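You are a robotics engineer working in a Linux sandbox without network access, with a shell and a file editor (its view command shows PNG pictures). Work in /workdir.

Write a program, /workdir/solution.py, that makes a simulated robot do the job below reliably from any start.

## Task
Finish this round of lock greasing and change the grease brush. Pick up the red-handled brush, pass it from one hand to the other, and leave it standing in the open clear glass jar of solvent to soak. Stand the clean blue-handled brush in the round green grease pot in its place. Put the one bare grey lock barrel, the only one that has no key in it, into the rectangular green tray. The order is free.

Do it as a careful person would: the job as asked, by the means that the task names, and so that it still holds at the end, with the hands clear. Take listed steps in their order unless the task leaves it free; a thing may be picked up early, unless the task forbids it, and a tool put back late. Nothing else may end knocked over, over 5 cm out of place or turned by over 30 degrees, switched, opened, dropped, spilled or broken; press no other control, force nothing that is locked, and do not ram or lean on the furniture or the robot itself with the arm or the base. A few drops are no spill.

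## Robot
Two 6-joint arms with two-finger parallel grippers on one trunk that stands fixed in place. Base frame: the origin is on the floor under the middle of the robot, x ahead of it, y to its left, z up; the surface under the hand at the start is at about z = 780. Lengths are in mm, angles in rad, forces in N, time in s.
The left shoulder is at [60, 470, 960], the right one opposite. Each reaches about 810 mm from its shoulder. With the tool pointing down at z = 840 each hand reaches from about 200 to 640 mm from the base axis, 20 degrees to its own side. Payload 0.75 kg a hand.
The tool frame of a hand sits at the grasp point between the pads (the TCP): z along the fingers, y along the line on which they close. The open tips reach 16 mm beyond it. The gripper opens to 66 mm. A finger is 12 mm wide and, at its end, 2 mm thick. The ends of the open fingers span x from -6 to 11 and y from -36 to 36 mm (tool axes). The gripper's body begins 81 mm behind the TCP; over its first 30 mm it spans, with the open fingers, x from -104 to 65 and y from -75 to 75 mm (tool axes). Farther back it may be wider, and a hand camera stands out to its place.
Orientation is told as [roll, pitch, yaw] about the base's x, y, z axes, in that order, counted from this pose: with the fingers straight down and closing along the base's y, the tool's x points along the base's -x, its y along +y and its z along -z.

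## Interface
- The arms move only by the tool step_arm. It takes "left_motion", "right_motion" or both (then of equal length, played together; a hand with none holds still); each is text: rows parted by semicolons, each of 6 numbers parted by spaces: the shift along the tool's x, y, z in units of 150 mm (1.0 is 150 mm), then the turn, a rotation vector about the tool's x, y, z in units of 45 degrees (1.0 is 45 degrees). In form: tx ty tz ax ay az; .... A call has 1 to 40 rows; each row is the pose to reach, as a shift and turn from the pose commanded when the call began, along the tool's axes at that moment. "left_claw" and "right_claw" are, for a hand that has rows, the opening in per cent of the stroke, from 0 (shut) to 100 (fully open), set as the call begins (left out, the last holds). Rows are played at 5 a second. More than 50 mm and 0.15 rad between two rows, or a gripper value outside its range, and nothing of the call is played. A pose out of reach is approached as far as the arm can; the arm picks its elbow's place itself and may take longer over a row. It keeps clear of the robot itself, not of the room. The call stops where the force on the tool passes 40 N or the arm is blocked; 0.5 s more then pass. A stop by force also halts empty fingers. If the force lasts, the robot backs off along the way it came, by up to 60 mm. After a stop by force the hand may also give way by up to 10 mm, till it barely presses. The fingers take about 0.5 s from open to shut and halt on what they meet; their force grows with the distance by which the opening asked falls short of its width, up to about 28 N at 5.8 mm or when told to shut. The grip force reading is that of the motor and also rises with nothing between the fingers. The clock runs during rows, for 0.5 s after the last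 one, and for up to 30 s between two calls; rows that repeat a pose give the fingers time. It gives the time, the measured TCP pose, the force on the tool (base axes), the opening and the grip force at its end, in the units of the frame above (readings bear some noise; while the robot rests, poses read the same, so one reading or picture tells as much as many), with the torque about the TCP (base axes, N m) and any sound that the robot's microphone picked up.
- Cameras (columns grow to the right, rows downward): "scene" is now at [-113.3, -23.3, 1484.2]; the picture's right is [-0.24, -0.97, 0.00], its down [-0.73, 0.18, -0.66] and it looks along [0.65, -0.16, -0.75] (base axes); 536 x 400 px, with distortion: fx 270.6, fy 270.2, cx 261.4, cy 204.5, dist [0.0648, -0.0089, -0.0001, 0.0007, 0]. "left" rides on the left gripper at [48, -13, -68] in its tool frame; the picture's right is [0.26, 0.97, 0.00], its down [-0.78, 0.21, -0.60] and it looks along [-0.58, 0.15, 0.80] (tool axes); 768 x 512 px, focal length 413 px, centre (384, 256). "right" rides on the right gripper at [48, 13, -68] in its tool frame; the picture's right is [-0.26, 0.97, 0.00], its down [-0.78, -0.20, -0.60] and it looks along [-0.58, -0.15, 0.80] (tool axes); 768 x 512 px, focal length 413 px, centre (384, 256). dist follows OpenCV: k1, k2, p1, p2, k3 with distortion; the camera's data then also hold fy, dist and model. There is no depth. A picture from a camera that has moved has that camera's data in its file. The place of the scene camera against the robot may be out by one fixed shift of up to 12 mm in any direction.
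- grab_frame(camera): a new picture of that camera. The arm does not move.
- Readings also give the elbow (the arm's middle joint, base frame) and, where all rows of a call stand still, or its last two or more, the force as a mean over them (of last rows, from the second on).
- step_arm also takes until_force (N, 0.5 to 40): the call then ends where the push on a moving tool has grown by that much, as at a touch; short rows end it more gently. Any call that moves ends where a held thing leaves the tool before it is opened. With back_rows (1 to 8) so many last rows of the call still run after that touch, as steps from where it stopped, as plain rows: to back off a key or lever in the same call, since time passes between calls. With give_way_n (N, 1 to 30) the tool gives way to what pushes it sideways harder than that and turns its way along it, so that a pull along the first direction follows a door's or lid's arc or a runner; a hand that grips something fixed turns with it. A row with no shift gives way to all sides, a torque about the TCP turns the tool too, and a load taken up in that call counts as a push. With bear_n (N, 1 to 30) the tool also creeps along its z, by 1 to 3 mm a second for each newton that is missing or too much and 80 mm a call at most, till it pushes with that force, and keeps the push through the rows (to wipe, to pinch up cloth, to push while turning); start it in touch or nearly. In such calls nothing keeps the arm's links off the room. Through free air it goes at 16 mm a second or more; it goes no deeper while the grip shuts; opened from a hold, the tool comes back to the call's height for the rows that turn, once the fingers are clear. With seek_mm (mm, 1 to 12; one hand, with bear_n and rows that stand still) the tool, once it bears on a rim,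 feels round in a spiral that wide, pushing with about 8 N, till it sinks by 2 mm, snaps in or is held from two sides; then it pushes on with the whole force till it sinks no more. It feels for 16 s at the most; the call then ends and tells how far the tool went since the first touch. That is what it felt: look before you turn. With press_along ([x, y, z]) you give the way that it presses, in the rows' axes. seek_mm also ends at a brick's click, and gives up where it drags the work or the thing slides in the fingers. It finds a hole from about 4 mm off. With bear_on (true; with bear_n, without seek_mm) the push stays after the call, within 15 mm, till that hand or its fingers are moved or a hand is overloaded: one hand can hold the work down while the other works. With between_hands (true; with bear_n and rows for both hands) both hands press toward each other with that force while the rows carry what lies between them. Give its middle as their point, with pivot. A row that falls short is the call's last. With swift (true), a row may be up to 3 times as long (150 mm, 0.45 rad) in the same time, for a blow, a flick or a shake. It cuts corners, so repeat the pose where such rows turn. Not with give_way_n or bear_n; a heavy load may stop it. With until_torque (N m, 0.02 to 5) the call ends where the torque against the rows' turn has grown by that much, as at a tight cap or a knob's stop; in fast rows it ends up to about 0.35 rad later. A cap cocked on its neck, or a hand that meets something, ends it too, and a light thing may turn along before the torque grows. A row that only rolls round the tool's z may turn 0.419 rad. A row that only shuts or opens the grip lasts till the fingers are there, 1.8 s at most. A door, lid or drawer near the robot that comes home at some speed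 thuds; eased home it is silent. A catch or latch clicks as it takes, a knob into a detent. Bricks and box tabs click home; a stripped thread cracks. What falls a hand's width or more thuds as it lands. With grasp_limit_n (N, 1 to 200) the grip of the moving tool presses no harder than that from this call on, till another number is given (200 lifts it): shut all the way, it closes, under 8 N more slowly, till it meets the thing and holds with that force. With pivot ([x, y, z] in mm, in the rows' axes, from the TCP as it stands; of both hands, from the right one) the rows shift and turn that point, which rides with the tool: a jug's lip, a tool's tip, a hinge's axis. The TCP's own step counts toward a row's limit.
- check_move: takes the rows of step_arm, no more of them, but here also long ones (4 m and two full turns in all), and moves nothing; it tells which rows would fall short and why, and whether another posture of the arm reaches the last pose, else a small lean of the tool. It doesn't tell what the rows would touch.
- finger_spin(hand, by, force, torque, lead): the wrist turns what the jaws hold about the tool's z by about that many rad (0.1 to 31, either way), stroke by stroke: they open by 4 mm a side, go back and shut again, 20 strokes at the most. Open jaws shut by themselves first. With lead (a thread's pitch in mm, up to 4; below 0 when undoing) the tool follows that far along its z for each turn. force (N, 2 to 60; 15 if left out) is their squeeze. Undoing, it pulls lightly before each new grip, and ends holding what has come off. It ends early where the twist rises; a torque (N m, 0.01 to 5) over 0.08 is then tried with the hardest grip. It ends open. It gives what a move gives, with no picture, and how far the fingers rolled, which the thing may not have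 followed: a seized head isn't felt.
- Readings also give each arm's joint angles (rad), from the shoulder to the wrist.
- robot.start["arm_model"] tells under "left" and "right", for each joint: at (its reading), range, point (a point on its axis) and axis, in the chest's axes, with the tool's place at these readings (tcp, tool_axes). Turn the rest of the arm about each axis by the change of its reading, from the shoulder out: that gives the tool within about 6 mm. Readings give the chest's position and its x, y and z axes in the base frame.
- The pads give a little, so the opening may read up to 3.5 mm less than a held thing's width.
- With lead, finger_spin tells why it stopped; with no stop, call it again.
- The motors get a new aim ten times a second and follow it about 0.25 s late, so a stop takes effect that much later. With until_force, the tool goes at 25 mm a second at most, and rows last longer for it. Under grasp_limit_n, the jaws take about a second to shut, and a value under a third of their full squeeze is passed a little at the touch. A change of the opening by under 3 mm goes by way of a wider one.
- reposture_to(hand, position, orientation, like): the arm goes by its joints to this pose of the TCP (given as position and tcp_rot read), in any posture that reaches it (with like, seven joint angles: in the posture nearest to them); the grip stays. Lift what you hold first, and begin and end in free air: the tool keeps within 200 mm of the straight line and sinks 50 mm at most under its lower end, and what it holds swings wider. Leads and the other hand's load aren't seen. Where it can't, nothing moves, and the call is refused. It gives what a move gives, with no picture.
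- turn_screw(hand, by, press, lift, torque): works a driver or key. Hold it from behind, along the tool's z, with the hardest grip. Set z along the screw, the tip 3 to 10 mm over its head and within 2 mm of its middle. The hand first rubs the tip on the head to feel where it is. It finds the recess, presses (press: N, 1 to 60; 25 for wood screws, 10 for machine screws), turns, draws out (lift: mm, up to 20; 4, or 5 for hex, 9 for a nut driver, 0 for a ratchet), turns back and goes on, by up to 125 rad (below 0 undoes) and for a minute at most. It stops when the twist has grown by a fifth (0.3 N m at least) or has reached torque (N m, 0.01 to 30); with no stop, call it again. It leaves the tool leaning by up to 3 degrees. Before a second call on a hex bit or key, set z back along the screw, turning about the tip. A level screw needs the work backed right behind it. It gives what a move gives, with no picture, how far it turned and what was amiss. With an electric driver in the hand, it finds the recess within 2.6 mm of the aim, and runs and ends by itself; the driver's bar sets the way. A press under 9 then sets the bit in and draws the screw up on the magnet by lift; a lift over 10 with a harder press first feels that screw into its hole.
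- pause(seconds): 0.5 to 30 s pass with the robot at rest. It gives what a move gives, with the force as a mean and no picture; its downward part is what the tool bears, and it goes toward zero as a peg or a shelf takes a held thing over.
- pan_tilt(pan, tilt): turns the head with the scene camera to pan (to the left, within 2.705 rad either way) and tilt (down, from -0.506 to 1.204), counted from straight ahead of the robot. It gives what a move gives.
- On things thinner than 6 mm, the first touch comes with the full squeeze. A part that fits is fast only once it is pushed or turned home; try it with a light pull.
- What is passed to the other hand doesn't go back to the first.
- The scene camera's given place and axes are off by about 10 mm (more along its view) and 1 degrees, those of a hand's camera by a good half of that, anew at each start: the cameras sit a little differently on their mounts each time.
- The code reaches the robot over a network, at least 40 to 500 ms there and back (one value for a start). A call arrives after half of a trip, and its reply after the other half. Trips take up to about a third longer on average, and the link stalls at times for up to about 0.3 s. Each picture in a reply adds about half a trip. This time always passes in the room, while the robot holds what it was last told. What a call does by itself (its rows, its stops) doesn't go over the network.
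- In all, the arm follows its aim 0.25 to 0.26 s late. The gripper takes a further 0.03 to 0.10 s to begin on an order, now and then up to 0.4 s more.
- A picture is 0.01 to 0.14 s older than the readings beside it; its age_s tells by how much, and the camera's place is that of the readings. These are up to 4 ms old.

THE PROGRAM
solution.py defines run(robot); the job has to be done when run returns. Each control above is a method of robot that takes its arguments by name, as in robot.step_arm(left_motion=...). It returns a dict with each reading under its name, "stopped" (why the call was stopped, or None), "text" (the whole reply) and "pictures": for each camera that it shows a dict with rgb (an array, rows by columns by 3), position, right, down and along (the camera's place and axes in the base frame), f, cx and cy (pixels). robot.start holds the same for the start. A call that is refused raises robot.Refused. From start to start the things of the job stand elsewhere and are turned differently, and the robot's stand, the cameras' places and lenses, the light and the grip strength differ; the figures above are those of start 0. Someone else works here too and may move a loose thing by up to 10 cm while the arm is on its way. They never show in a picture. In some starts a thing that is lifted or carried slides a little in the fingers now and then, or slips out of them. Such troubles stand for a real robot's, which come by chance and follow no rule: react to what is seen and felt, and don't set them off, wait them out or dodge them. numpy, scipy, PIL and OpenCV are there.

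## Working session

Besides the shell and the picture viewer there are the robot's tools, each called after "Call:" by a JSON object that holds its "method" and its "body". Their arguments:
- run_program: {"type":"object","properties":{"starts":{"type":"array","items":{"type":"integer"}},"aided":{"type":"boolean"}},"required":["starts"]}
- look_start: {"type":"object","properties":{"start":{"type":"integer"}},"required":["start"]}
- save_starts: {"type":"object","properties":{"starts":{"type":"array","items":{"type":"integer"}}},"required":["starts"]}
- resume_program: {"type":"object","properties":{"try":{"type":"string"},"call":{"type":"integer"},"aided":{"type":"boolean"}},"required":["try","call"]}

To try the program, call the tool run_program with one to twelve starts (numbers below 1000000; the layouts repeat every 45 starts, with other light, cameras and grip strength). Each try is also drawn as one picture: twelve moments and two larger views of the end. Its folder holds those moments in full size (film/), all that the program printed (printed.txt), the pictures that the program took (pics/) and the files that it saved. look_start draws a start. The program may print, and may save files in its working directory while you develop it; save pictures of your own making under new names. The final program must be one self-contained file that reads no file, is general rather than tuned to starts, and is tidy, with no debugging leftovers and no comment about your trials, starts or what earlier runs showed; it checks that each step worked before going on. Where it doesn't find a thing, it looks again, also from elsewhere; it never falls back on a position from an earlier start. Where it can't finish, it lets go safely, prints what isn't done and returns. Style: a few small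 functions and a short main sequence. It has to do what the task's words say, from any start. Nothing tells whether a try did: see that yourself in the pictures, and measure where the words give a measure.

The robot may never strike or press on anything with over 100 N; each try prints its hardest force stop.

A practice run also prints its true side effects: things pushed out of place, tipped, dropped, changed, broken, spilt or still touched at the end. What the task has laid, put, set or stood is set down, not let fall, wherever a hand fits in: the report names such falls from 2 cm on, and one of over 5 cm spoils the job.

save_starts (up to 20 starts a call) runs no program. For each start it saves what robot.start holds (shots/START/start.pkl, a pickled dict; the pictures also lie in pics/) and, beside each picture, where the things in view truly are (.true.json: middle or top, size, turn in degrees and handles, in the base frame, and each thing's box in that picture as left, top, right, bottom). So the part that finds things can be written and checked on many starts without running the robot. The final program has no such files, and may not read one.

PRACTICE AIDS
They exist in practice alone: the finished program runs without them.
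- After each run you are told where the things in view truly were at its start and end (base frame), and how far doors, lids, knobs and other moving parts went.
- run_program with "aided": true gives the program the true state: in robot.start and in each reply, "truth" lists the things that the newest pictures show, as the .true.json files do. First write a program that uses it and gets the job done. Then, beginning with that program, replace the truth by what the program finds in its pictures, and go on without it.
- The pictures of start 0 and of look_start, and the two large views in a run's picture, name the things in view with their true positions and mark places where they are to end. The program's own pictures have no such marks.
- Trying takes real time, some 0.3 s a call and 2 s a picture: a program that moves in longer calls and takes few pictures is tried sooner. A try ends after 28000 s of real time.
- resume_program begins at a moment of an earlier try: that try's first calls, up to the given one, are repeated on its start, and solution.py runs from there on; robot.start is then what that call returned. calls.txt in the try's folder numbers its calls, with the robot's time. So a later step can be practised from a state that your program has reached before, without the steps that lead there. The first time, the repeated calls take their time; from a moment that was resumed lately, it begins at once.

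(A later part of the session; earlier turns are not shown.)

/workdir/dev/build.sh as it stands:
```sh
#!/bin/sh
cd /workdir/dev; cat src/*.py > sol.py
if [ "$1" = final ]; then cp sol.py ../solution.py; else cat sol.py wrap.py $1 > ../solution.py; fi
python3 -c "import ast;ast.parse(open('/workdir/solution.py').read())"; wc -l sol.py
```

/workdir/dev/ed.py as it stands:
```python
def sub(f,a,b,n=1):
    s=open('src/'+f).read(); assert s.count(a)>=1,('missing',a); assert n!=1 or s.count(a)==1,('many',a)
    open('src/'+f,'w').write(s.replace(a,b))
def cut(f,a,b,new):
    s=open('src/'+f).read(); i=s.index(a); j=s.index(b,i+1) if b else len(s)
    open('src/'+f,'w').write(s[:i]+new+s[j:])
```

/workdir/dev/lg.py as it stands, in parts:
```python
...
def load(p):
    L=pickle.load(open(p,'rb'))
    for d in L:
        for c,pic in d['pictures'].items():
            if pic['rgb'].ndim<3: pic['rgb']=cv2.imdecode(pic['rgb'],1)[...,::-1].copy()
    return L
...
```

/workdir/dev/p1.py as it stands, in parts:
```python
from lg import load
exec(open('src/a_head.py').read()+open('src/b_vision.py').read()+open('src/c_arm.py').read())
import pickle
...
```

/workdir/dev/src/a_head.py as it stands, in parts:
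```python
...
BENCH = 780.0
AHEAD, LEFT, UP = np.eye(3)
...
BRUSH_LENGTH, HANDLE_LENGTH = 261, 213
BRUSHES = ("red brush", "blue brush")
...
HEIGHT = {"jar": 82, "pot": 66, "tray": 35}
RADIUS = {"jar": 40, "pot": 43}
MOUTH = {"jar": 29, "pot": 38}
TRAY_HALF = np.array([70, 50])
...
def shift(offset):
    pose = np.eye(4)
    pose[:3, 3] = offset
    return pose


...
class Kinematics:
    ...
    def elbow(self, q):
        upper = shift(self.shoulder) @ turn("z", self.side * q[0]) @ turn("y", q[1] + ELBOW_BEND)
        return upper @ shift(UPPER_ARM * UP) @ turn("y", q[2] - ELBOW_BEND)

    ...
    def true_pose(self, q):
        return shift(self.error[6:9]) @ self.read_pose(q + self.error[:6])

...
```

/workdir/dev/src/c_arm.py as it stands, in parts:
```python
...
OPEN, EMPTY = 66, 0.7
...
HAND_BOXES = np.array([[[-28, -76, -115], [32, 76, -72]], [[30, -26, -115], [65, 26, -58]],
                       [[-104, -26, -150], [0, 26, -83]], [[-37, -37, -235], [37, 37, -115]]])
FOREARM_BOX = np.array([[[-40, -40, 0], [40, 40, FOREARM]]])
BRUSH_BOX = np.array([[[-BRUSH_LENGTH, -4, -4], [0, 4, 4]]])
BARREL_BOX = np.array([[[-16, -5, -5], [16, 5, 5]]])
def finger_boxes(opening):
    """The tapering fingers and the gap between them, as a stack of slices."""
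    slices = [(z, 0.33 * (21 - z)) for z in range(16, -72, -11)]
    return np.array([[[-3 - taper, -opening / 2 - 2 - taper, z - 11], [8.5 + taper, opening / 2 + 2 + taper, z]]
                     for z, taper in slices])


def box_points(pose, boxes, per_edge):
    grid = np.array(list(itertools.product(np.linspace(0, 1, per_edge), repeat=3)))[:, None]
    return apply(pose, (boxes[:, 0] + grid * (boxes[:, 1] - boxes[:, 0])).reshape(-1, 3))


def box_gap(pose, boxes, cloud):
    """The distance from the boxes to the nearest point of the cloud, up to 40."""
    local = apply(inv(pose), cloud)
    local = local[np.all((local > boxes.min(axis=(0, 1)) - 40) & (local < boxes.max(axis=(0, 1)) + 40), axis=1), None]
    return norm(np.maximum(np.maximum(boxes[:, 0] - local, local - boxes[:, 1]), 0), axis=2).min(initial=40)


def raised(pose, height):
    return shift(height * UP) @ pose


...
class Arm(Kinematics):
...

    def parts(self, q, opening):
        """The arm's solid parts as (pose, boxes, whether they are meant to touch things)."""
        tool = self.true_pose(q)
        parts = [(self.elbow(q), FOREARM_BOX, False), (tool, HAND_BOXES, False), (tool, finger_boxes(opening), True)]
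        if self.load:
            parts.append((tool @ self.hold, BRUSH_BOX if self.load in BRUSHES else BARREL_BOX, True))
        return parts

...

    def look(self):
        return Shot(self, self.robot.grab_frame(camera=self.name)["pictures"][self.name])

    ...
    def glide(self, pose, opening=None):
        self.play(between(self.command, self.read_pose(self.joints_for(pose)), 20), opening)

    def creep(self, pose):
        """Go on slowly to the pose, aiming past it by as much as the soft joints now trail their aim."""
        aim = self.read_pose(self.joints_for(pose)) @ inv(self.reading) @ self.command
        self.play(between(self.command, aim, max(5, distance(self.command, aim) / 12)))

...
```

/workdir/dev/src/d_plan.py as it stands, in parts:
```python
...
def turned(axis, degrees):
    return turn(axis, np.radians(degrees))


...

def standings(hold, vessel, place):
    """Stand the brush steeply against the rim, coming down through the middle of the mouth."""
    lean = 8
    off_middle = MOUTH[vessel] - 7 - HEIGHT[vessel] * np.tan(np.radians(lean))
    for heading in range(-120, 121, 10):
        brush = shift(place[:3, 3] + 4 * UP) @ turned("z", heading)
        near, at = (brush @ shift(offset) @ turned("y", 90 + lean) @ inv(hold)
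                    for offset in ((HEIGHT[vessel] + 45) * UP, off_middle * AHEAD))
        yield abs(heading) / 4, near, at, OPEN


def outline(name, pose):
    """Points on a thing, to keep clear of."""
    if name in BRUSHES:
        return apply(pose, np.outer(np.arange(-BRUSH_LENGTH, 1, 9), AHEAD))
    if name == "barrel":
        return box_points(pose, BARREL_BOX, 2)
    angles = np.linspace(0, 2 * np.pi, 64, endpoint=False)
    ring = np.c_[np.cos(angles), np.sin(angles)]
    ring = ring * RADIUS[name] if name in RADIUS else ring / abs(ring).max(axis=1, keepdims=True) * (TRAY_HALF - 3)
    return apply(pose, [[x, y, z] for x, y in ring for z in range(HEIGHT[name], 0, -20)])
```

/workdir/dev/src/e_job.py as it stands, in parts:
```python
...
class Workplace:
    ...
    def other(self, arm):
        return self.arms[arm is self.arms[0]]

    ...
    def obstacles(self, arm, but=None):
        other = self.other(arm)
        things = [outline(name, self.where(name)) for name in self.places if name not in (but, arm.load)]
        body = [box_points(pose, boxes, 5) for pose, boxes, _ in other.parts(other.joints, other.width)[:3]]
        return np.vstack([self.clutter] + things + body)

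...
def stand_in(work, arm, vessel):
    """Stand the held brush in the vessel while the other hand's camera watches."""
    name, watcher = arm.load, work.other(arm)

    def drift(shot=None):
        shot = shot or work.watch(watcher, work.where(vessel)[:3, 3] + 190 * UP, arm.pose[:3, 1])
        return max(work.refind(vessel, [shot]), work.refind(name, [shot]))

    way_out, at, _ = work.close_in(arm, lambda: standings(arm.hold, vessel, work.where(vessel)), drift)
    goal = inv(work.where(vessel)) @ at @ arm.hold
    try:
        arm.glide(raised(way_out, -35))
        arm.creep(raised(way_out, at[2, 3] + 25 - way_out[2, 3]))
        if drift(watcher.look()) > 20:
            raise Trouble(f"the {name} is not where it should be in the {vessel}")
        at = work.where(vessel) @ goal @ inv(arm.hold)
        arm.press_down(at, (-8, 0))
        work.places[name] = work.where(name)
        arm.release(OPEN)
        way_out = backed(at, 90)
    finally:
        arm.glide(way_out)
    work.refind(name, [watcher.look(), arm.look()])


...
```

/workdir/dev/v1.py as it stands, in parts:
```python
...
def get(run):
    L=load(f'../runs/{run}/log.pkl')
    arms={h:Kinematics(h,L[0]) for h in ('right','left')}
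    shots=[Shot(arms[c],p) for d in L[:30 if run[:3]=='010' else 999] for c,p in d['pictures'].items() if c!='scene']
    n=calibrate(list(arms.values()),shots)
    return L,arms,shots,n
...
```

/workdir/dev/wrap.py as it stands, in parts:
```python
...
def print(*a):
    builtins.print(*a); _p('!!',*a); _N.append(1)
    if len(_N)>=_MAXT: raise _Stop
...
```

Call:
{"method": "run_program", "body": {"starts": [0,1,2], "aided": true}}

```text
start 0: the program ran to its end; ended at 426 s after 185 calls; force stops 0; side effects: spare brush is still touched; picture: runs/015_start0/film.png
truly, at the start (base frame, mm): grease brush middle [341.0, -83.0, 784.0], turned 117.0 degrees; wash jar middle [495.0, 148.0, 821.0], turned 1.0 degrees; clean brush middle [432.0, -348.0, 784.0], turned 88.0 degrees; grease pot middle [550.0, -228.0, 814.0], turned 119.0 degrees; lock barrel middle [566.0, -136.0, 786.0], turned 112.0 degrees; parts tray middle [579.0, -3.0, 797.0], turned 161.0 degrees; sample key middle [610.0, 240.0, 855.0], turned 90.0 degrees; test lock middle [610.0, 246.0, 832.0], turned to 0.0 degrees (shut 0.0, open 90.0)
truly, at the end (base frame, mm): grease brush middle [528.0, 146.0, 912.0], turned 180.0 degrees; wash jar middle [495.0, 148.0, 821.0], turned 1.0 degrees; clean brush middle [645.0, -268.0, 851.0], turned -177.0 degrees; grease pot middle [551.0, -227.0, 814.0], turned 116.0 degrees; lock barrel middle [575.0, 16.0, 790.0], turned 89.0 degrees; parts tray middle [578.0, -4.0, 797.0], turned 161.0 degrees; lock set middle [682.0, -266.0, 789.0], turned 127.0 degrees; key pair middle [744.0, -348.0, 809.0], turned 79.0 degrees; lock set middle [754.0, -328.0, 799.0], turned 4.0 degrees; lock set middle [737.0, -386.0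, 794.0], turned -80.0 degrees; lock set middle [750.0, -401.0, 812.0], turned -51.0 degrees; key pair middle [757.0, -404.0, 786.0], turned -71.0 degrees; lock set middle [826.0, -322.0, 831.0], turned -107.0 degrees; lock set middle [753.0, -437.0, 804.0], turned -3.0 degrees; key pair middle [744.0, -462.0, 793.0], turned -53.0 degrees; lock set middle [768.0, -454.0, 789.0], turned 119.0 degrees
truly, parts that move: test lock turns from 0 (shut) to 90 (open) degrees: 0 at the start, 0 to 0 on the way, 0 at the end; grease pump slides from 0 (shut) to 22 (open) mm: -0 at the start, -0 to -0 on the way, -0 at the end; zero key slides from 0 (shut) to 6 (open) mm: -0 at the start, -0 to -0 on the way, -0 at the end; spare key turns from -30 (shut) to 150 (open) degrees: -0 at the start, -0 to -0 on the way, -0 at the end; count key slides from 0 (shut) to 6 (open) mm: -0 at the start, -0 to -0 on the way, -0 at the end
Looking again: the blue brush is not seen where it was.
Looking again: the right hand has no reach or room for its next step.

start 1: the program ran to its end; ended at 419 s after 198 calls; force stops 0; side effects: none; picture: runs/015_start1/film.png
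truly, at the start (base frame, mm): grease brush middle [350.0, -156.0, 784.0], turned 75.0 degrees; wash jar middle [578.0, 232.0, 821.0], turned -61.0 degrees; clean brush middle [453.0, -244.0, 784.0], turned 90.0 degrees; grease pot middle [562.0, -192.0, 814.0], turned 14.0 degrees; lock barrel middle [566.0, -36.0, 786.0], turned 112.0 degrees; parts tray middle [632.0, 96.0, 797.0], turned 177.0 degrees
truly, at the end (base frame, mm): grease brush middle [611.0, 234.0, 913.0], turned 176.0 degrees; wash jar middle [578.0, 232.0, 821.0], turned -61.0 degrees; clean brush middle [617.0, -220.0, 871.0], turned 158.0 degrees; grease pot middle [562.0, -192.0, 814.0], turned 14.0 degrees; parts tray middle [628.0, 99.0, 797.0], turned 177.0 degrees; zero key middle [554.0, -414.0, 830.0], slid to -0.0 (shut 0.0, open 6.0); count key middle [554.0, -443.0, 830.0], slid to -0.0 (shut 0.0, open 6.0); desk lamp middle [415.0, -701.0, 1008.0], turned 145.0 degrees; desk lamp switch middle [335.0, -733.0, 802.0], slid to -0.0 (shut 0.0, open 2.0)
truly, parts that move: test lock turns from 0 (shut) to 90 (open) degrees: 0 at the start, 0 to 0 on the way, 0 at the end; spare key turns from -30 (shut) to 150 (open) degrees: -0 at the start, -0 to -0 on the way, -0 at the end; zero key slides from 0 (shut) to 6 (open) mm: -0 at the start, -0 to -0 on the way, -0 at the end; count key slides from 0 (shut) to 6 (open) mm: -0 at the start, -0 to -0 on the way, -0 at the end; desk lamp switch slides from 0 (shut) to 2 (open) mm: -0 at the start, -0 to -0 on the way, -0 at the end; grease pump slides from 0 (shut) to 22 (open) mm: -0 at the start, -0 to -0 on the way, -0 at the end
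Looking again: the left hand has no reach or room for its next step.

start 2: the program ran to its end; ended at 355 s after 163 calls; force stops 0; side effects: none; picture: runs/015_start2/film.png
truly, at the start (base frame, mm): grease brush middle [411.0, -212.0, 784.0], turned -88.0 degrees; wash jar middle [388.0, 147.0, 821.0], turned -70.0 degrees; clean brush middle [302.0, -123.0, 784.0], turned -77.0 degrees; grease pot middle [544.0, -272.0, 814.0], turned 45.0 degrees; lock barrel middle [566.0, -86.0, 786.0], turned 112.0 degrees; parts tray middle [556.0, 125.0, 797.0], turned 122.0 degrees; zero key middle [554.0, -464.0, 830.0], slid to -0.0 (shut 0.0, open 6.0); count key middle [554.0, -493.0, 830.0], slid to -0.0 (shut 0.0, open 6.0); lock set middle [695.0, -236.0, 789.0], turned 150.0 degrees
truly, at the end (base frame, mm): grease brush middle [420.0, 146.0, 913.0], turned 172.0 degrees; wash jar middle [388.0, 147.0, 821.0], turned -70.0 degrees; clean brush middle [605.0, -282.0, 870.0], turned 170.0 degrees; grease pot middle [544.0, -272.0, 814.0], turned 45.0 degrees; lock barrel middle [550.0, 138.0, 790.0], turned 104.0 degrees; parts tray middle [554.0, 124.0, 797.0], turned 122.0 degrees; zero key middle [554.0, -464.0, 830.0], slid to -0.0 (shut 0.0, open 6.0); count key middle [554.0, -493.0, 830.0], slid to -0.0 (shut 0.0, open 6.0); sample key middle [610.0, 290.0, 855.0], turned 90.0 degrees
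truly, parts that move: zero key slides from 0 (shut) to 6 (open) mm: -0 at the start, -0 to -0 on the way, -0 at the end; count key slides from 0 (shut) to 6 (open) mm: -0 at the start, -0 to -0 on the way, -0 at the end; test lock turns from 0 (shut) to 90 (open) degrees: 0 at the start, 0 to 0 on the way, 0 at the end; spare key turns from -30 (shut) to 150 (open) degrees: -0 at the start, -0 to -0 on the way, -0 at the end; grease pump slides from 0 (shut) to 22 (open) mm: -0 at the start, -0 to -0 on the way, -0 at the end; desk lamp switch slides from 0 (shut) to 2 (open) mm: -0 at the start, -0 to -0 on the way, -0 at the end
```

```bash
cd /workdir; for s in 0 1 2; do echo START $s; sed -n '/== stand_in right pot/,$p' runs/015_start$s/out.txt | grep -v "n[0-9][0-9]* o66.*xxx" | cut -c1-210 | head -32; done
```

```text
START 0
== stand_in right pot
  choose right standings 11.4 [ 581.2 -227.   941.1] x[-1.4  0.  -9.9] z[ 9.9  0.  -1.4] 66 0.0s
122 r t287.9 n24  [ 559.9 -228.3 1062.4] low271.8 lag [ 0.5 -1.2 10.2] 1.3 F [0. 2. 4.] w 5.3    ([570.0, -229.0, 1034.0], 168.0, 87, [904.0, 1165.0])
123 r t288.9 n1  [ 559.9 -228.7 1060.1] low269.5 lag [ 0.5 -1.6  8. ] 1.0 F [-2. -1.  3.] w 5.3    ([570.0, -229.0, 1032.0], 171.0, 86, [902.0, 1163.0])
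  choose left viewpoints -40.7 [ 431.8   27.  1094.4] x[-2.2  8.4 -5. ] z[ 1.3 -4.8 -8.7] 66 0.0s
124 l t294.9 n24 o66 [ 431.9   29.4 1099.2] low301.0 lag [0.1 2.4 4.8] 0.5 F [ 2. -1.  6.] w 66.4    
125 l t295.9 n1 o66 [ 431.9   29.3 1099. ] low300.8 lag [0.1 2.3 4.6] 0.5 F [-4.  6. -1.] w 66.4    
126 PIC left
  find pot 1 0.94 (array([ 549., -229.,  780.]), 0, 0) true ([550.0, -228.0, 814.0], 119.0, 0, [780.0, 848.0]) 0.0s
  find blue brush 1 0.78 (array([ 567.4, -228.2, 1030.9]), 167, 86) true ([570.0, -229.0, 1031.0], 174.0, 86, [900.0, 1161.0]) 0.0s
  hold [158.2  -0.   19.7] x[10.   0.   0.6] z[-0.6 -0.  10. ]
  choose right standings 5.2 [ 583.4 -229.   943. ] x[-2.  -0.  -9.8] z[ 9.8 -0.  -2. ] 66 0.0s
127 r t297.8 n3  [ 560.9 -228.9 1047.9] low256.2 lag [-0.8 -0.  -6. ] 0.4 F [-4. -1. -3.] w 5.3    ([568.0, -230.0, 1019.0], -176.0, 82, [890.0, 1149.0])
128 r t299.1 n2  [ 563.6 -227.9 1026.4] low234.8 lag [2.  1.3 7.4] 1.0 F [2. 2. 6.] w 5.3    ([571.0, -229.0, 998.0], 176.0, 82, [868.0, 1128.0])
129 r t302.2 n12  [ 562.  -229.3  967.7] low176.1 lag [2.2 1.2 7.1] 1.1 F [ 2. -1.  7.] w 5.3    ([570.0, -231.0, 939.0], -179.0, 82, [810.0, 1069.0])
130 PIC left
  find pot 1 0.94 (array([ 548., -229.,  780.]), 0, 0) true ([550.0, -228.0, 814.0], 119.0, 0, [780.0, 848.0]) 0.0s
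  find blue brush 1 0.73 (array([ 566.9, -229.2,  939. ]), 178, 82) true ([570.0, -231.0, 939.0], -179.0, 82, [809.0, 1069.0]) 0.0s
  hold [157.3  -0.   18.7] x[10.  -0.   0.6] z[-0.6  0.  10. ]
131 r t304.8 n6  [ 579.4 -229.2  946.2] low154.6 lag [-1.3  0.9  3.4] 0.7 F [-13.  -6.   5.] w 5.3    ([587.0, -231.0, 918.0], -176.0, 82, [788.0, 1048.0])
132 r t306.0 n2  [ 583.1 -229.2  942.6] low151.0 lag [-1.3  0.8  4.1] 0.4 F [-13.  -6.   4.] w 5.3    ([591.0, -231.0, 914.0], -177.0, 82, [785.0, 1044.0])
133 r t307.2 n2 o11 [ 583.8 -229.4  941.9] low150.2 lag [-0.6  0.6  3.4] 0.5 F [-9. -5.  2.] w 11.5    
134 r t308.8 n2 o66 [ 584.2 -228.9  940.7] low148.8 lag [-0.2  1.1  2.2] 0.4 F [-10.  -6.   6.] w 65.6    
135 r t310.6 n5  [ 497.5 -226.5  949. ] low156.7 lag [  2.7   2.4 -10.8] 1.4 F [10.  8. -8.] w 65.6    
136 PIC left
137 PIC right
  find blue brush 2 0 None true ([701.0, -266.0, 795.0], -178.0, 40, [778.0, 812.0]) 0.0s
!! Looking again: the blue brush is not seen where it was.
138 l t317.2 n24 o66 [ 247.8  403.4 1099.1] low302.9 lag [ 2.  -0.8 -1. ] 1.1 F [ 9. -4.  6.] w 66.4    
139 l t318.2 n1 o66 [ 246.6  404.3 1098.6] low302.4 lag [ 0.9  0.1 -1.5] 0.9 F [ 9. -5.  5.] w 66.4    
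140 r t323.9 n24 o66 [ 329.3 -440.7 1061.1] low252.1 lag [ 0.6  2.2 -6.8] 0.7 F [ 3.  1. -8.] w 65.6    
141 r t326.3 n8 o66 [ 252.5 -403.7 1093.4] low295.5 lag [ 0.5  1.1 -6.2] 0.7 F [ 3.  2. -7.] w 65.6    
START 1
== stand_in right pot
  choose right standings 9.8 [ 599.3 -194.   941.6] x[-1.4  0.  -9.9] z[ 9.9  0.  -1.4] 66 0.0s
182 r t387.4 n24  [ 579.  -196.1 1058.5] low267.8 lag [ 1.4 -2.   5.8] 1.2 F [-1. -1.  4.] w 5.4    ([584.0, -194.0, 1030.0], 167.0, 82, [900.0, 1160.0])
  choose left viewpoints -42.3 [ 448.4   60.4 1093.9] x[-2.2  8.4 -5. ] z[ 1.3 -4.8 -8.7] 66 0.0s
183 l t392.8 n24 o66 [ 447.1   64.9 1094.4] low296.0 lag [-1.2  4.4  0.5] 0.9 F [-17.  16. -10.] w 66.0    
184 PIC left
  find pot 1 0.94 (array([ 568., -197.,  780.]), 0, 0) true ([562.0, -192.0, 814.0], 14.0, 0, [780.0, 848.0]) 0.0s
  find blue brush 1 0.82 (array([ 588.7, -195.6, 1028. ]), 172, 82) true ([584.0, -194.0, 1028.0], 168.0, 82, [898.0, 1158.0]) 0.0s
  hold [159.4   0.   14.3] x[10. -0.  0.] z[-0. -0. 10.]
  choose right standings 4.1 [ 598.4 -197.   943.8] x[-1.4  0.  -9.9] z[ 9.9  0.  -1.4] 66 0.0s
185 r t394.0 n2  [ 578.6 -195.6 1053.6] low262.8 lag [ 1.9  1.5 -1.2] 0.7 F [6. 6. 2.] w 5.4    ([584.0, -194.0, 1025.0], 170.0, 82, [895.0, 1155.0])
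186 r t394.9 n2  [ 577.9 -196.4 1027.2] low236.4 lag [1.3 0.7 7.2] 1.0 F [3. 2. 7.] w 5.4    ([583.0, -194.0, 998.0], 168.0, 82, [869.0, 1128.0])
187 r t397.9 n12  [ 577.  -197.3  968.4] low177.8 lag [1.6 0.5 6.9] 1.0 F [4. 3. 6.] w 5.4    ([582.0, -195.0, 940.0], 174.0, 82, [810.0, 1070.0])
188 PIC left
  find pot 1 0.94 (array([ 568., -197.,  780.]), 0, 0) true ([562.0, -192.0, 814.0], 14.0, 0, [780.0, 848.0]) 0.0s
  find blue brush 1 0.73 (array([ 586.7, -197.3,  941.4]), 180, 82) true ([582.0, -195.0, 940.0], 174.0, 82, [810.0, 1070.0]) 0.0s
  hold [155.9  -0.   13.9] x[10. -0.  0.] z[-0.  0. 10.]
189 r t399.8 n6  [ 593.7 -198.   943.1] low152.3 lag [-2.9 -0.6  1.7] 0.5 F [-14.  -9.   3.] w 5.4    ([599.0, -197.0, 915.0], 179.0, 82, [785.0, 1044.0])
190 r t400.8 n2  [ 599.1 -196.4  941.5] low150.8 lag [-2.1  0.1  2.8] 0.4 F [-12.  -9.   6.] w 5.4    ([604.0, -195.0, 913.0], 177.0, 81, [783.0, 1043.0])
191 r t401.9 n2 o11 [ 599.9 -196.4  940.8] low150.1 lag [-1.3  0.1  2.1] 0.4 F [-13.  -7.   6.] w 11.4    
192 r t403.5 n2 o66 [ 600.2 -196.3  941. ] low150.3 lag [-1.   0.2  2.3] 0.4 F [-10.  -7.   4.] w 66.0    
193 r t405.1 n5  [ 512.9 -198.7  941.2] low149.8 lag [  3.7  -1.7 -11.8] 1.3 F [12. 10. -9.] w 66.0    
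194 PIC left
195 PIC right
  find blue brush 2 0.79 (array([ 621.6, -222.7,  871.2]), 158, 40) true ([617.0, -220.0, 871.0], 158.0, 61, [781.0, 960.0]) 0.0s
196 l t410.8 n24 o66 [ 256.8  396.3 1101.2] low304.5 lag [ 2.  -0.6  1.1] 1.0 F [10. -4.  6.] w 66.0    
197 r t416.1 n24 o66 [ 344.4 -439.8 1059.9] low250.4 lag [ 0.6 -0.4 -7.3] 1.0 F [ 0.  1. -9.] w 66.0    
198 r t418.5 n9 o66 [ 256.  -403.1 1094.8] low297.5 lag [ 0.8 -0.2 -5.3] 1.0 F [  2.   2. -10.] w 66.0    
START 2
== stand_in right pot
  choose right standings 15.9 [ 576.1 -281.5  940.7] x[-1.4  0.2 -9.9] z[ 9.8 -1.7 -1.4] 66 0.0s
146 r t317.6 n24  [ 518.8 -267.   983.5] low188.6 lag [  0.2   1.8 -11.5] 1.4 F [12. 14. -4.] w 5.4    ([515.0, -279.0, 958.0], -145.0, 63, [856.0, 1060.0])
147 r t320.3 n10  [ 556.5 -276.4 1038. ] low246.9 lag [  1.9   1.4 -13.7] 1.8 F [10. 11. -5.] w 5.4    ([564.0, -276.0, 1010.0], 176.0, 80, [880.0, 1139.0])
  choose left viewpoints -29.6 [ 404.1   28.  1118.4] x[-2.2  8.4 -5. ] z[ 1.3 -4.8 -8.7] 66 0.0s
148 l t326.0 n24 o66 [ 403.6   33.1 1122. ] low323.8 lag [-0.3  5.2  3.6] 0.6 F [-9. 12. -6.] w 65.7    
149 PIC left
  find pot 1 0.86 (array([ 546., -277.,  780.]), 0, 0) true ([544.0, -272.0, 814.0], 45.0, 0, [780.0, 848.0]) 0.0s
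  find blue brush 1 0.78 (array([ 562.6, -278. , 1009.6]), 176, 80) true ([564.0, -276.0, 1010.0], 176.0, 81, [881.0, 1140.0]) 0.0s
  hold [157.5   0.   10.4] x[10.  0. -0.] z[ 0. -0. 10.]
  choose right standings 7.0 [ 578.3 -282.7  941.5] x[-1.3  0.2 -9.9] z[ 9.8 -1.7 -1.4] 66 0.0s
150 r t327.7 n2  [ 557.  -278.2 1040. ] low249.0 lag [  0.2   0.8 -12.5] 1.8 F [ 5.  4. -5.] w 5.4    ([565.0, -277.0, 1012.0], 177.0, 81, [882.0, 1141.0])
151 r t328.9 n2  [ 556.6 -278.7 1024.5] low233.9 lag [-0.3  0.2  7. ] 0.5 F [2. 1. 7.] w 5.4    ([565.0, -277.0, 996.0], 166.0, 82, [866.0, 1126.0])
152 r t332.1 n12  [ 557.9 -277.7  966.4] low175.9 lag [0.7 1.4 7. ] 0.8 F [3. 2. 6.] w 5.4    ([567.0, -277.0, 938.0], 168.0, 82, [808.0, 1068.0])
153 PIC left
  find pot 1 0.85 (array([ 545., -276.,  780.]), 0, 0) true ([544.0, -272.0, 814.0], 45.0, 0, [780.0, 848.0]) 0.0s
  find blue brush 1 0.73 (array([ 566.1, -279. ,  937.5]), 168, 82) true ([567.0, -277.0, 938.0], 168.0, 82, [808.0, 1068.0]) 0.0s
  hold [158.1   0.   12.3] x[10.  0.  0.] z[-0. -0. 10.]
154 r t334.4 n5  [ 573.2 -284.3  945.8] low155.0 lag [-2.3 -1.4  2.5] 0.3 F [-12.  -8.   3.] w 5.4    ([581.0, -284.0, 917.0], 174.0, 82, [788.0, 1047.0])
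155 r t335.6 n2  [ 577.  -282.1  943.8] low153.0 lag [-1.6 -2.   4. ] 0.5 F [-12.  -8.   5.] w 5.4    ([585.0, -281.0, 915.0], 172.0, 82, [786.0, 1045.0])
156 r t337.4 n2 o11 [ 576.8 -282.7  942.9] low152.1 lag [-1.8 -2.7  3.1] 0.7 F [-1.  0. -2.] w 11.4    
157 r t338.9 n2 o66 [ 576.9 -282.3  943.1] low152.2 lag [-1.7 -2.3  3.3] 0.6 F [ 0. -1. -2.] w 65.8    
158 r t340.7 n5  [ 490.9 -265.6  944.5] low152.9 lag [  2.4   0.4 -10.4] 1.6 F [11.  9. -9.] w 65.8    
159 PIC left
160 PIC right
  find blue brush 2 0.66 (array([ 606.7, -284.5,  872.3]), 169, 39) true ([605.0, -282.0, 870.0], 170.0, 56, [781.0, 960.0]) 0.0s
161 l t347.2 n24 o66 [ 247.6  391.9 1102.2] low302.9 lag [ 1.6  1.  -1.4] 1.1 F [ 9. -5.  5.] w 65.7    
162 r t352.8 n24 o66 [ 314.7 -442.4 1052.5] low244.1 lag [-0.1  0.4 -5.8] 0.9 F [ 1.  1. -9.] w 65.8    
163 r t355.2 n8 o66 [ 248.9 -400.2 1094.2] low297.8 lag [ 0.2  0.1 -5.4] 1.1 F [ 2.  2. -9.] w 65.8    
```

View /workdir/runs/015_start2/film.png

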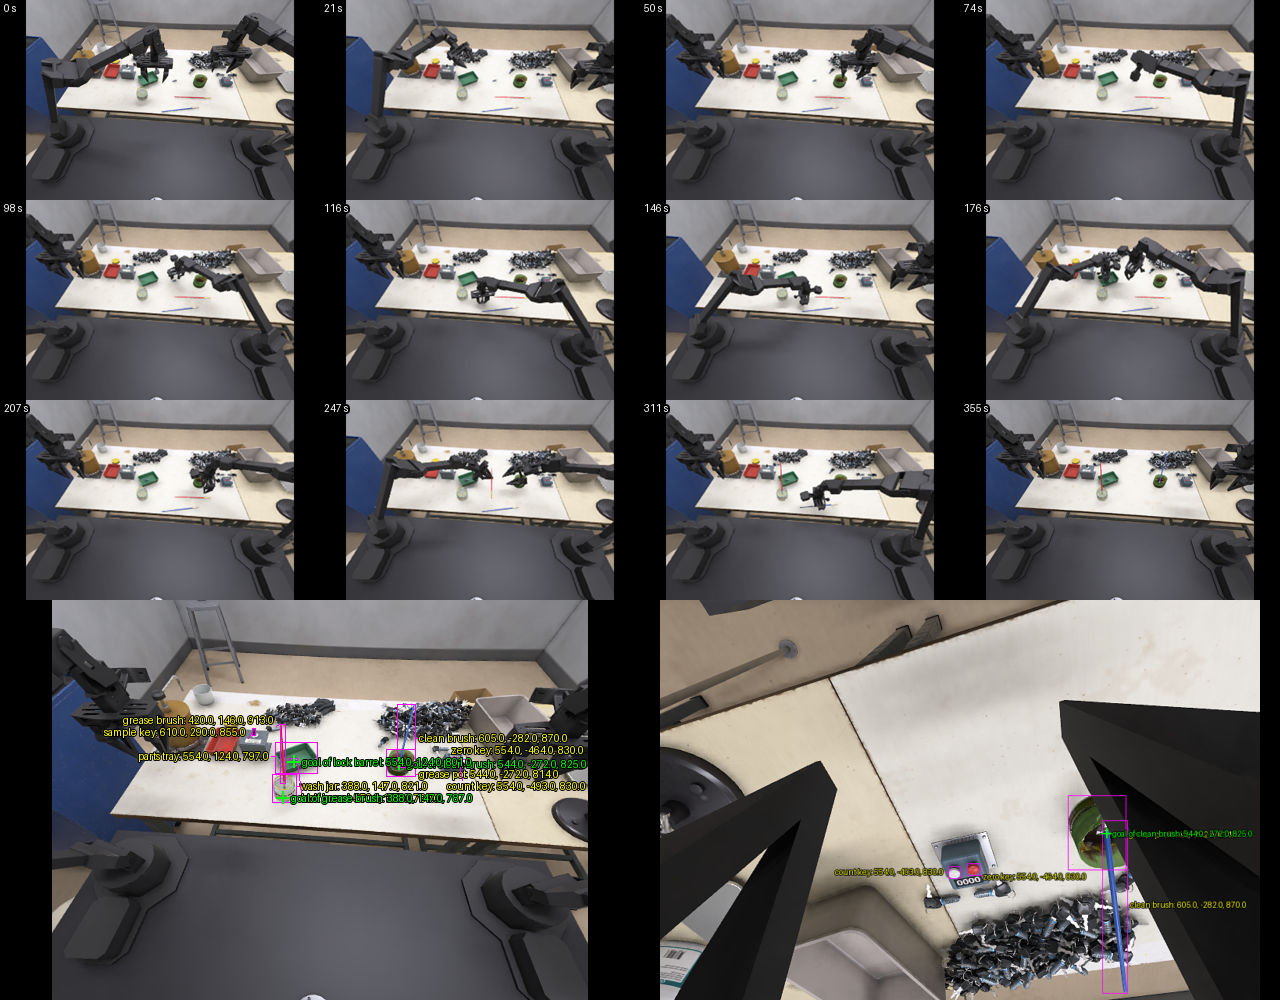

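```bash
cd /workdir/dev; cat > tr.py <<'E'
import sys,pickle
L=pickle.load(open(f'/workdir/runs/{sys.argv[1]}/log.pkl','rb'))
last=None
for i,d in enumerate(L):
    if int(sys.argv[3])<=i<=int(sys.argv[4]):
        for t in d.get('truth') or []:
            if t['name']==sys.argv[2]:
                s=(t['centre'],t['yaw'],t['tilt'],t['foot_top_z'])
                if s!=last: print(i,d['call'],d.get('time_s'),*s)
                last=s; T=t
if len(sys.argv)>5: print(T)
E
python3 tr.py 015_start0 'clean brush' 130 190 1; python3 tr.py 015_start0 'grease pot' 100 190 1;python3 tr.py 015_start1 'clean brush' 189 199; python3 tr.py 015_start2 'clean brush' 154 199; for s in 0 1 2; do python3 tr.py 015_start$s 'grease brush' 90 199 | tail -4; done; tail -32 ../runs/015_start0/out.txt | cut -c1-220
```

```text
130 grab_frame None [570.0, -231.0, 939.0] -179.0 82 [809.0, 1069.0]
131 step_arm 304.8 [587.0, -231.0, 918.0] -176.0 82 [788.0, 1048.0]
132 step_arm 306.0 [591.0, -231.0, 914.0] -177.0 82 [785.0, 1044.0]
133 step_arm 307.2 [701.0, -264.0, 817.0] 179.0 16 [778.0, 856.0]
134 step_arm 308.8 [701.0, -266.0, 795.0] -178.0 40 [778.0, 812.0]
180 step_arm 418.9 [703.0, -274.0, 799.0] -172.0 65 [779.0, 819.0]
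181 step_arm 420.1 [709.0, -279.0, 801.0] -169.0 99 [779.0, 823.0]
182 step_arm 421.1 [709.0, -279.0, 801.0] -169.0 100 [779.0, 823.0]
183 step_arm 422.7 [704.0, -265.0, 802.0] -178.0 121 [793.0, 811.0]
184 step_arm 424.3 [704.0, -266.0, 817.0] -177.0 122 [810.0, 824.0]
185 step_arm 425.9 [645.0, -268.0, 851.0] -177.0 122 [836.0, 866.0]
{'name': 'clean brush', 'centre': [645.0, -268.0, 851.0], 'size': [261.0, 11.0, 8.0], 'yaw': -177.0, 'tilt': 122, 'foot_top_z': [836.0, 866.0]}
100 grab_frame None [550.0, -228.0, 814.0] 119.0 0 [780.0, 848.0]
132 step_arm 306.0 [552.0, -229.0, 814.0] 119.0 0 [780.0, 848.0]
133 step_arm 307.2 [553.0, -229.0, 814.0] 119.0 0 [780.0, 848.0]
183 step_arm 422.7 [552.0, -229.0, 814.0] 118.0 0 [780.0, 848.0]
185 step_arm 425.9 [551.0, -227.0, 814.0] 116.0 0 [780.0, 848.0]
{'name': 'grease pot', 'centre': [551.0, -227.0, 814.0], 'size': [89.0, 87.0, 68.0], 'yaw': 116.0, 'tilt': 0, 'foot_top_z': [780.0, 848.0]}
189 step_arm 399.8 [599.0, -197.0, 915.0] 179.0 82 [785.0, 1044.0]
190 step_arm 400.8 [604.0, -195.0, 913.0] 177.0 81 [783.0, 1043.0]
191 step_arm 401.9 [620.0, -222.0, 877.0] 158.0 63 [781.0, 974.0]
192 step_arm 403.5 [617.0, -220.0, 871.0] 158.0 61 [781.0, 960.0]
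154 step_arm 334.4 [581.0, -284.0, 917.0] 174.0 82 [788.0, 1047.0]
155 step_arm 335.6 [585.0, -281.0, 915.0] 172.0 82 [786.0, 1045.0]
156 step_arm 337.4 [607.0, -283.0, 873.0] 170.0 51 [781.0, 966.0]
157 step_arm 338.9 [605.0, -282.0, 870.0] 170.0 56 [781.0, 960.0]
100 grab_frame None [512.0, 148.0, 938.0] 179.0 95 [808.0, 1068.0]
101 step_arm 243.9 [518.0, 146.0, 915.0] 174.0 96 [785.0, 1045.0]
102 step_arm 244.9 [522.0, 146.0, 914.0] 180.0 95 [783.0, 1044.0]
103 step_arm 246.3 [528.0, 146.0, 912.0] 180.0 96 [783.0, 1042.0]
159 step_arm 346.1 [599.0, 233.0, 937.0] 177.0 95 [806.0, 1067.0]
161 step_arm 347.8 [605.0, 235.0, 914.0] 177.0 95 [783.0, 1044.0]
162 step_arm 348.6 [607.0, 234.0, 913.0] 175.0 95 [783.0, 1043.0]
163 step_arm 349.8 [611.0, 234.0, 913.0] 176.0 97 [783.0, 1043.0]
123 step_arm 272.8 [406.0, 145.0, 938.0] 177.0 95 [808.0, 1068.0]
125 step_arm 275.0 [414.0, 150.0, 917.0] 173.0 96 [787.0, 1047.0]
126 step_arm 276.2 [416.0, 148.0, 913.0] 175.0 96 [783.0, 1044.0]
127 step_arm 277.3 [420.0, 146.0, 913.0] 172.0 97 [783.0, 1042.0]
171 r t400.0 n5 o66 [ 256.6 -403.8 1098.6] low300.8 lag [ 4.7  0.9 -1. ] 0.5 F [10.  4.  5.] w 65.6    
  find red brush 12 0.65 (array([523.2, 147.7, 910.7]), 178, 80) true ([528.0, 146.0, 912.0], 180.0, 96, [783.0, 1042.0]) 0.3s
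  find blue brush 12 0.63 (array([ 692. , -263.5,  796.2]), -177, -5) true ([701.0, -266.0, 795.0], -178.0, 40, [778.0, 812.0]) 0.2s
  find jar 12 0.78 (array([490., 150., 780.]), 0, 0) true ([495.0, 148.0, 821.0], 1.0, 0, [780.0, 863.0]) 0.4s
  find pot 12 0.76 (array([ 554., -230.,  780.]), 0, 0) true ([553.0, -229.0, 814.0], 119.0, 0, [780.0, 848.0]) 0.4s
  find tray 12 0.94 (array([576.,  -2., 780.]), 160, 0) true ([578.0, -4.0, 797.0], 161.0, 0, [780.0, 815.0]) 1.0s
  find barrel 12 0.69 (array([576.,  18., 786.]), 85, 0) true ([575.0, 16.0, 790.0], 89.0, 88, [783.0, 798.0]) 2.0s
  choose left brush_grasps inf None None 0.0s
  choose right brush_grasps 72.4 [ 704.4 -262.9  805.1] x[-9.  -0.4 -4.3] z[ 4.3  0.2 -9. ] 32 0.0s
== pick_up right blue brush 155
  choose right brush_grasps 72.4 [ 704.4 -262.9  805.1] x[-9.  -0.4 -4.3] z[ 4.3  0.2 -9. ] 32 0.0s
172 r t409.6 n24 o66 [ 650.8 -265.1  882.3] low83.9 lag [-3.2  0.4 -0.7] 0.9 F [-18.  -7.   1.] w 65.6    
173 r t410.6 n1 o66 [ 651.8 -264.7  882.4] low84.0 lag [-2.1  0.7 -0.6] 0.7 F [-14.  -7.   3.] w 65.6    
174 PIC right
  find blue brush 1 0.66 (array([ 689.4, -265.6,  784. ]), -176, 0) true ([701.0, -266.0, 795.0], -178.0, 40, [778.0, 812.0]) 0.0s
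  choose right brush_grasps 59.1 [ 711.  -264.1  793.9] x[-8.6 -0.6 -5. ] z[ 5.   0.3 -8.7] 32 0.0s
175 r t412.8 n4 o66 [ 655.4 -265.9  858. ] low59.8 lag [-1.5  2.  -9.6] 1.2 F [13.  5.  2.] w 65.6    
176 PIC right
  find blue brush 1 0.66 (array([ 684.1, -264.4,  784. ]), -178, 0) true ([701.0, -266.0, 795.0], -178.0, 40, [778.0, 812.0]) 0.0s
  choose right brush_grasps 70.8 [ 715.7 -263.1  793.9] x[-8.7 -0.4 -5. ] z[ 5.   0.2 -8.7] 32 0.0s
177 r t414.5 n2 o66 [ 659.9 -264.8  868. ] low69.6 lag [-1.7  0.6  0.4] 0.6 F [-16.  -7.   1.] w 65.6    
178 r t416.1 n4 o32 [ 712.9 -259.7  836. ] low37.8 lag [-2.8  3.5  2.1] 0.3 F [-29. -10.   1.] w 31.9    
179 r t417.3 n2  [ 714.7 -258.5  816.2] low18.0 lag [-0.9  4.8  4.4] 0.5 F [-4. -1.  5.] w 31.9    
180 r t418.9 n4  [ 717.2 -263.2  800.5] low2.3 lag [0.6 4.7 5.9] 0.6 F [-27. -10.   4.] w 31.5    
181 r t420.1 n2  [ 718.6 -263.   796.6] low-1.6 lag [ 3.5  4.9 11.6] 1.1 F [7. 2. 9.] w 31.5    
182 r t421.1 n1  [ 718.6 -263.   796.6] low-1.6 lag [3.5 4.8 5.9] 1.3 F [31. 10.  5.] w 31.5    
183 r t422.7 n3 o0 [ 716.6 -261.4  796.6] low-1.5 lag [1.5 6.5 6. ] 1.1 F [-10.  -3.   5.] w 1.8    
184 r t424.3 n4  [ 716.9 -262.8  812.2] low14.1 lag [ -8.8   1.4 -33.9] 3.1 F [ 3.  1. -8.] w 1.8    ([704.0, -266.0, 817.0], -177.0, 122, [810.0, 824.0])
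185 r t425.9 n4  [ 657.8 -265.2  845.4] low47.3 lag [ -3.8   0.3 -22.2] 2.2 F [24.  8. -4.] w 1.8    ([645.0, -268.0, 851.0], -177.0, 122, [836.0, 866.0])
== stand_in right pot
  choose right standings inf None None 0.0s
!! Looking again: the right hand has no reach or room for its next step.
```

View /workdir/start0/pics/000_right.png

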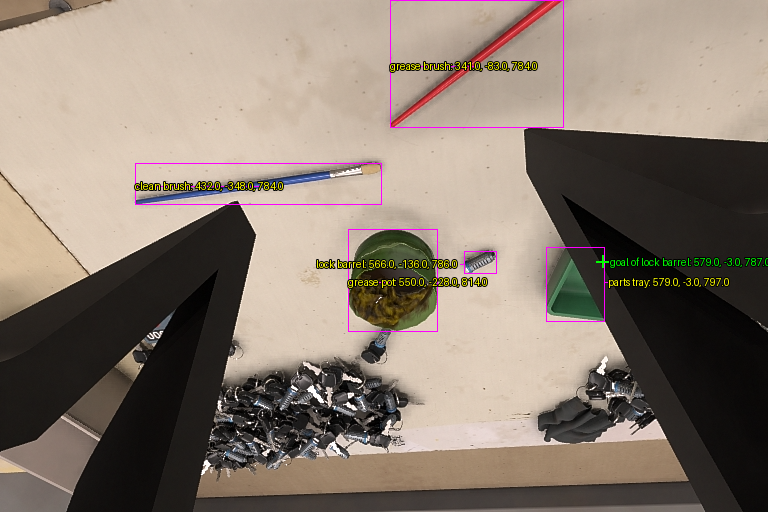

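```bash
cd /workdir/dev; grep -v "o66\|PIC" ../runs/015_start1/out.txt | sed -n 8,16p | cut -c1-200; python3 - <<'E'
from ed import *
sub('a_head.py','MOUTH = {"jar": 29, "pot": 38}','LEAN = {"jar": 31, "pot": 45}  # degrees at which a brush in it all but rests on the rim')
cut('d_plan.py','def standings(','def outline(','''def standings(arm, vessel, place):
    """Bring the brush in by the middle of the mouth, leaning as it will rest: from one wall to the far rim."""
    for heading, spin in itertools.product(range(-90, 61, 10), range(-90, 91, 15)):
        floor = raised(shift(place[:3, 3]), 5) @ turned("z", heading * arm.side)
        tool = turned("y", 90 + LEAN[vessel]) @ turned("x", spin) @ inv(arm.hold)
        near, at = (floor @ shift(tip) @ tool for tip in ((HEIGHT[vessel] + 45) * UP, (12 - RADIUS[vessel]) * AHEAD))
        yield abs(heading) / 8 + abs(spin) / 6, near, at, OPEN


''')
sub('c_arm.py','BRUSH_BOX = np.array([[[-BRUSH_LENGTH, -4, -4], [0, 4, 4]]])','BRUSH_BOXES = np.array([[[-BRUSH_LENGTH, -4, -4], [-135, 4, 4]], [[-135, -4, -4], [0, 4, 4]]])')
cut('c_arm.py','    def parts(self','    def look(','''    def parts(self, q, opening, working=False):
        """The arm's solid parts as (pose, boxes). At work, the part of a brush that goes into a vessel is left out."""
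        tool = self.true_pose(q)
        parts = [(self.elbow(q), FOREARM_BOX), (tool, HAND_BOXES), (tool, finger_boxes(opening))]
        if self.load:
            parts.append((tool @ self.hold, BRUSH_BOXES[:1 if working else 2] if self.load in BRUSHES else BARREL_BOX))
        return parts

    def clearance(self, q, cloud, opening=None, working=False):
        """The room left to the bench and the cloud. At work, the fingers and the load may touch the bench."""
        parts = self.parts(q, opening or (self.width if self.load else OPEN), working)
        heights = [box_points(pose, boxes, 2)[:, 2].min() - BENCH for pose, boxes in parts[:2 if working else 4]]
        return min(heights + [box_gap(pose, boxes, cloud) for pose, boxes in parts])

''')
sub('e_job.py','for pose, boxes, _ in other.parts','for pose, boxes in other.parts')
sub('e_job.py','standings(arm.hold, vessel','standings(arm, vessel')
sub('e_job.py','''        arm.glide(raised(way_out, -35))
        arm.creep(raised(way_out, at[2, 3] + 25 - way_out[2, 3]))
''','''        arm.glide(raised(way_out, -35))
        arm.creep(raised(way_out, -60))
        arm.creep(raised(at, 20))
''')
E
./build.sh
```

```text
  choose left barrel_grasps 109.7 [565.6 -31.4 792.7] x[ 2.6 -7.8  5.6] z[ 3.7 -4.6 -8.1] 36 0.0s
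  choose right barrel_grasps 54.1 [568.2 -38.8 796.1] x[-8.2 -3.8 -4.2] z[ 3.8  1.8 -9.1] 52 0.0s
== pick_up left barrel
  choose left barrel_grasps 109.7 [565.6 -31.4 792.7] x[ 2.6 -7.8  5.6] z[ 3.7 -4.6 -8.1] 36 0.0s
  find barrel 1 0.91 (array([570., -38., 786.]), 110, 0) true ([566.0, -36.0, 786.0], 112.0, 88, [779.0, 794.0]) 0.5s
  choose left barrel_grasps inf None None 0.0s
!! Looking again: the left hand has no reach or room for its next step.
  find red brush 12 0.91 (array([ 352.8, -156.3,  783.4]), 75, 0) true ([350.0, -156.0, 784.0], 75.0, 0, [780.0, 788.0]) 0.3s
  find blue brush 12 0.84 (array([ 455.7, -245.7,  784. ]), 90, 0) true ([453.0, -244.0, 784.0], 90.0, 0, [780.0, 788.0]) 0.2s
977 sol.py
```

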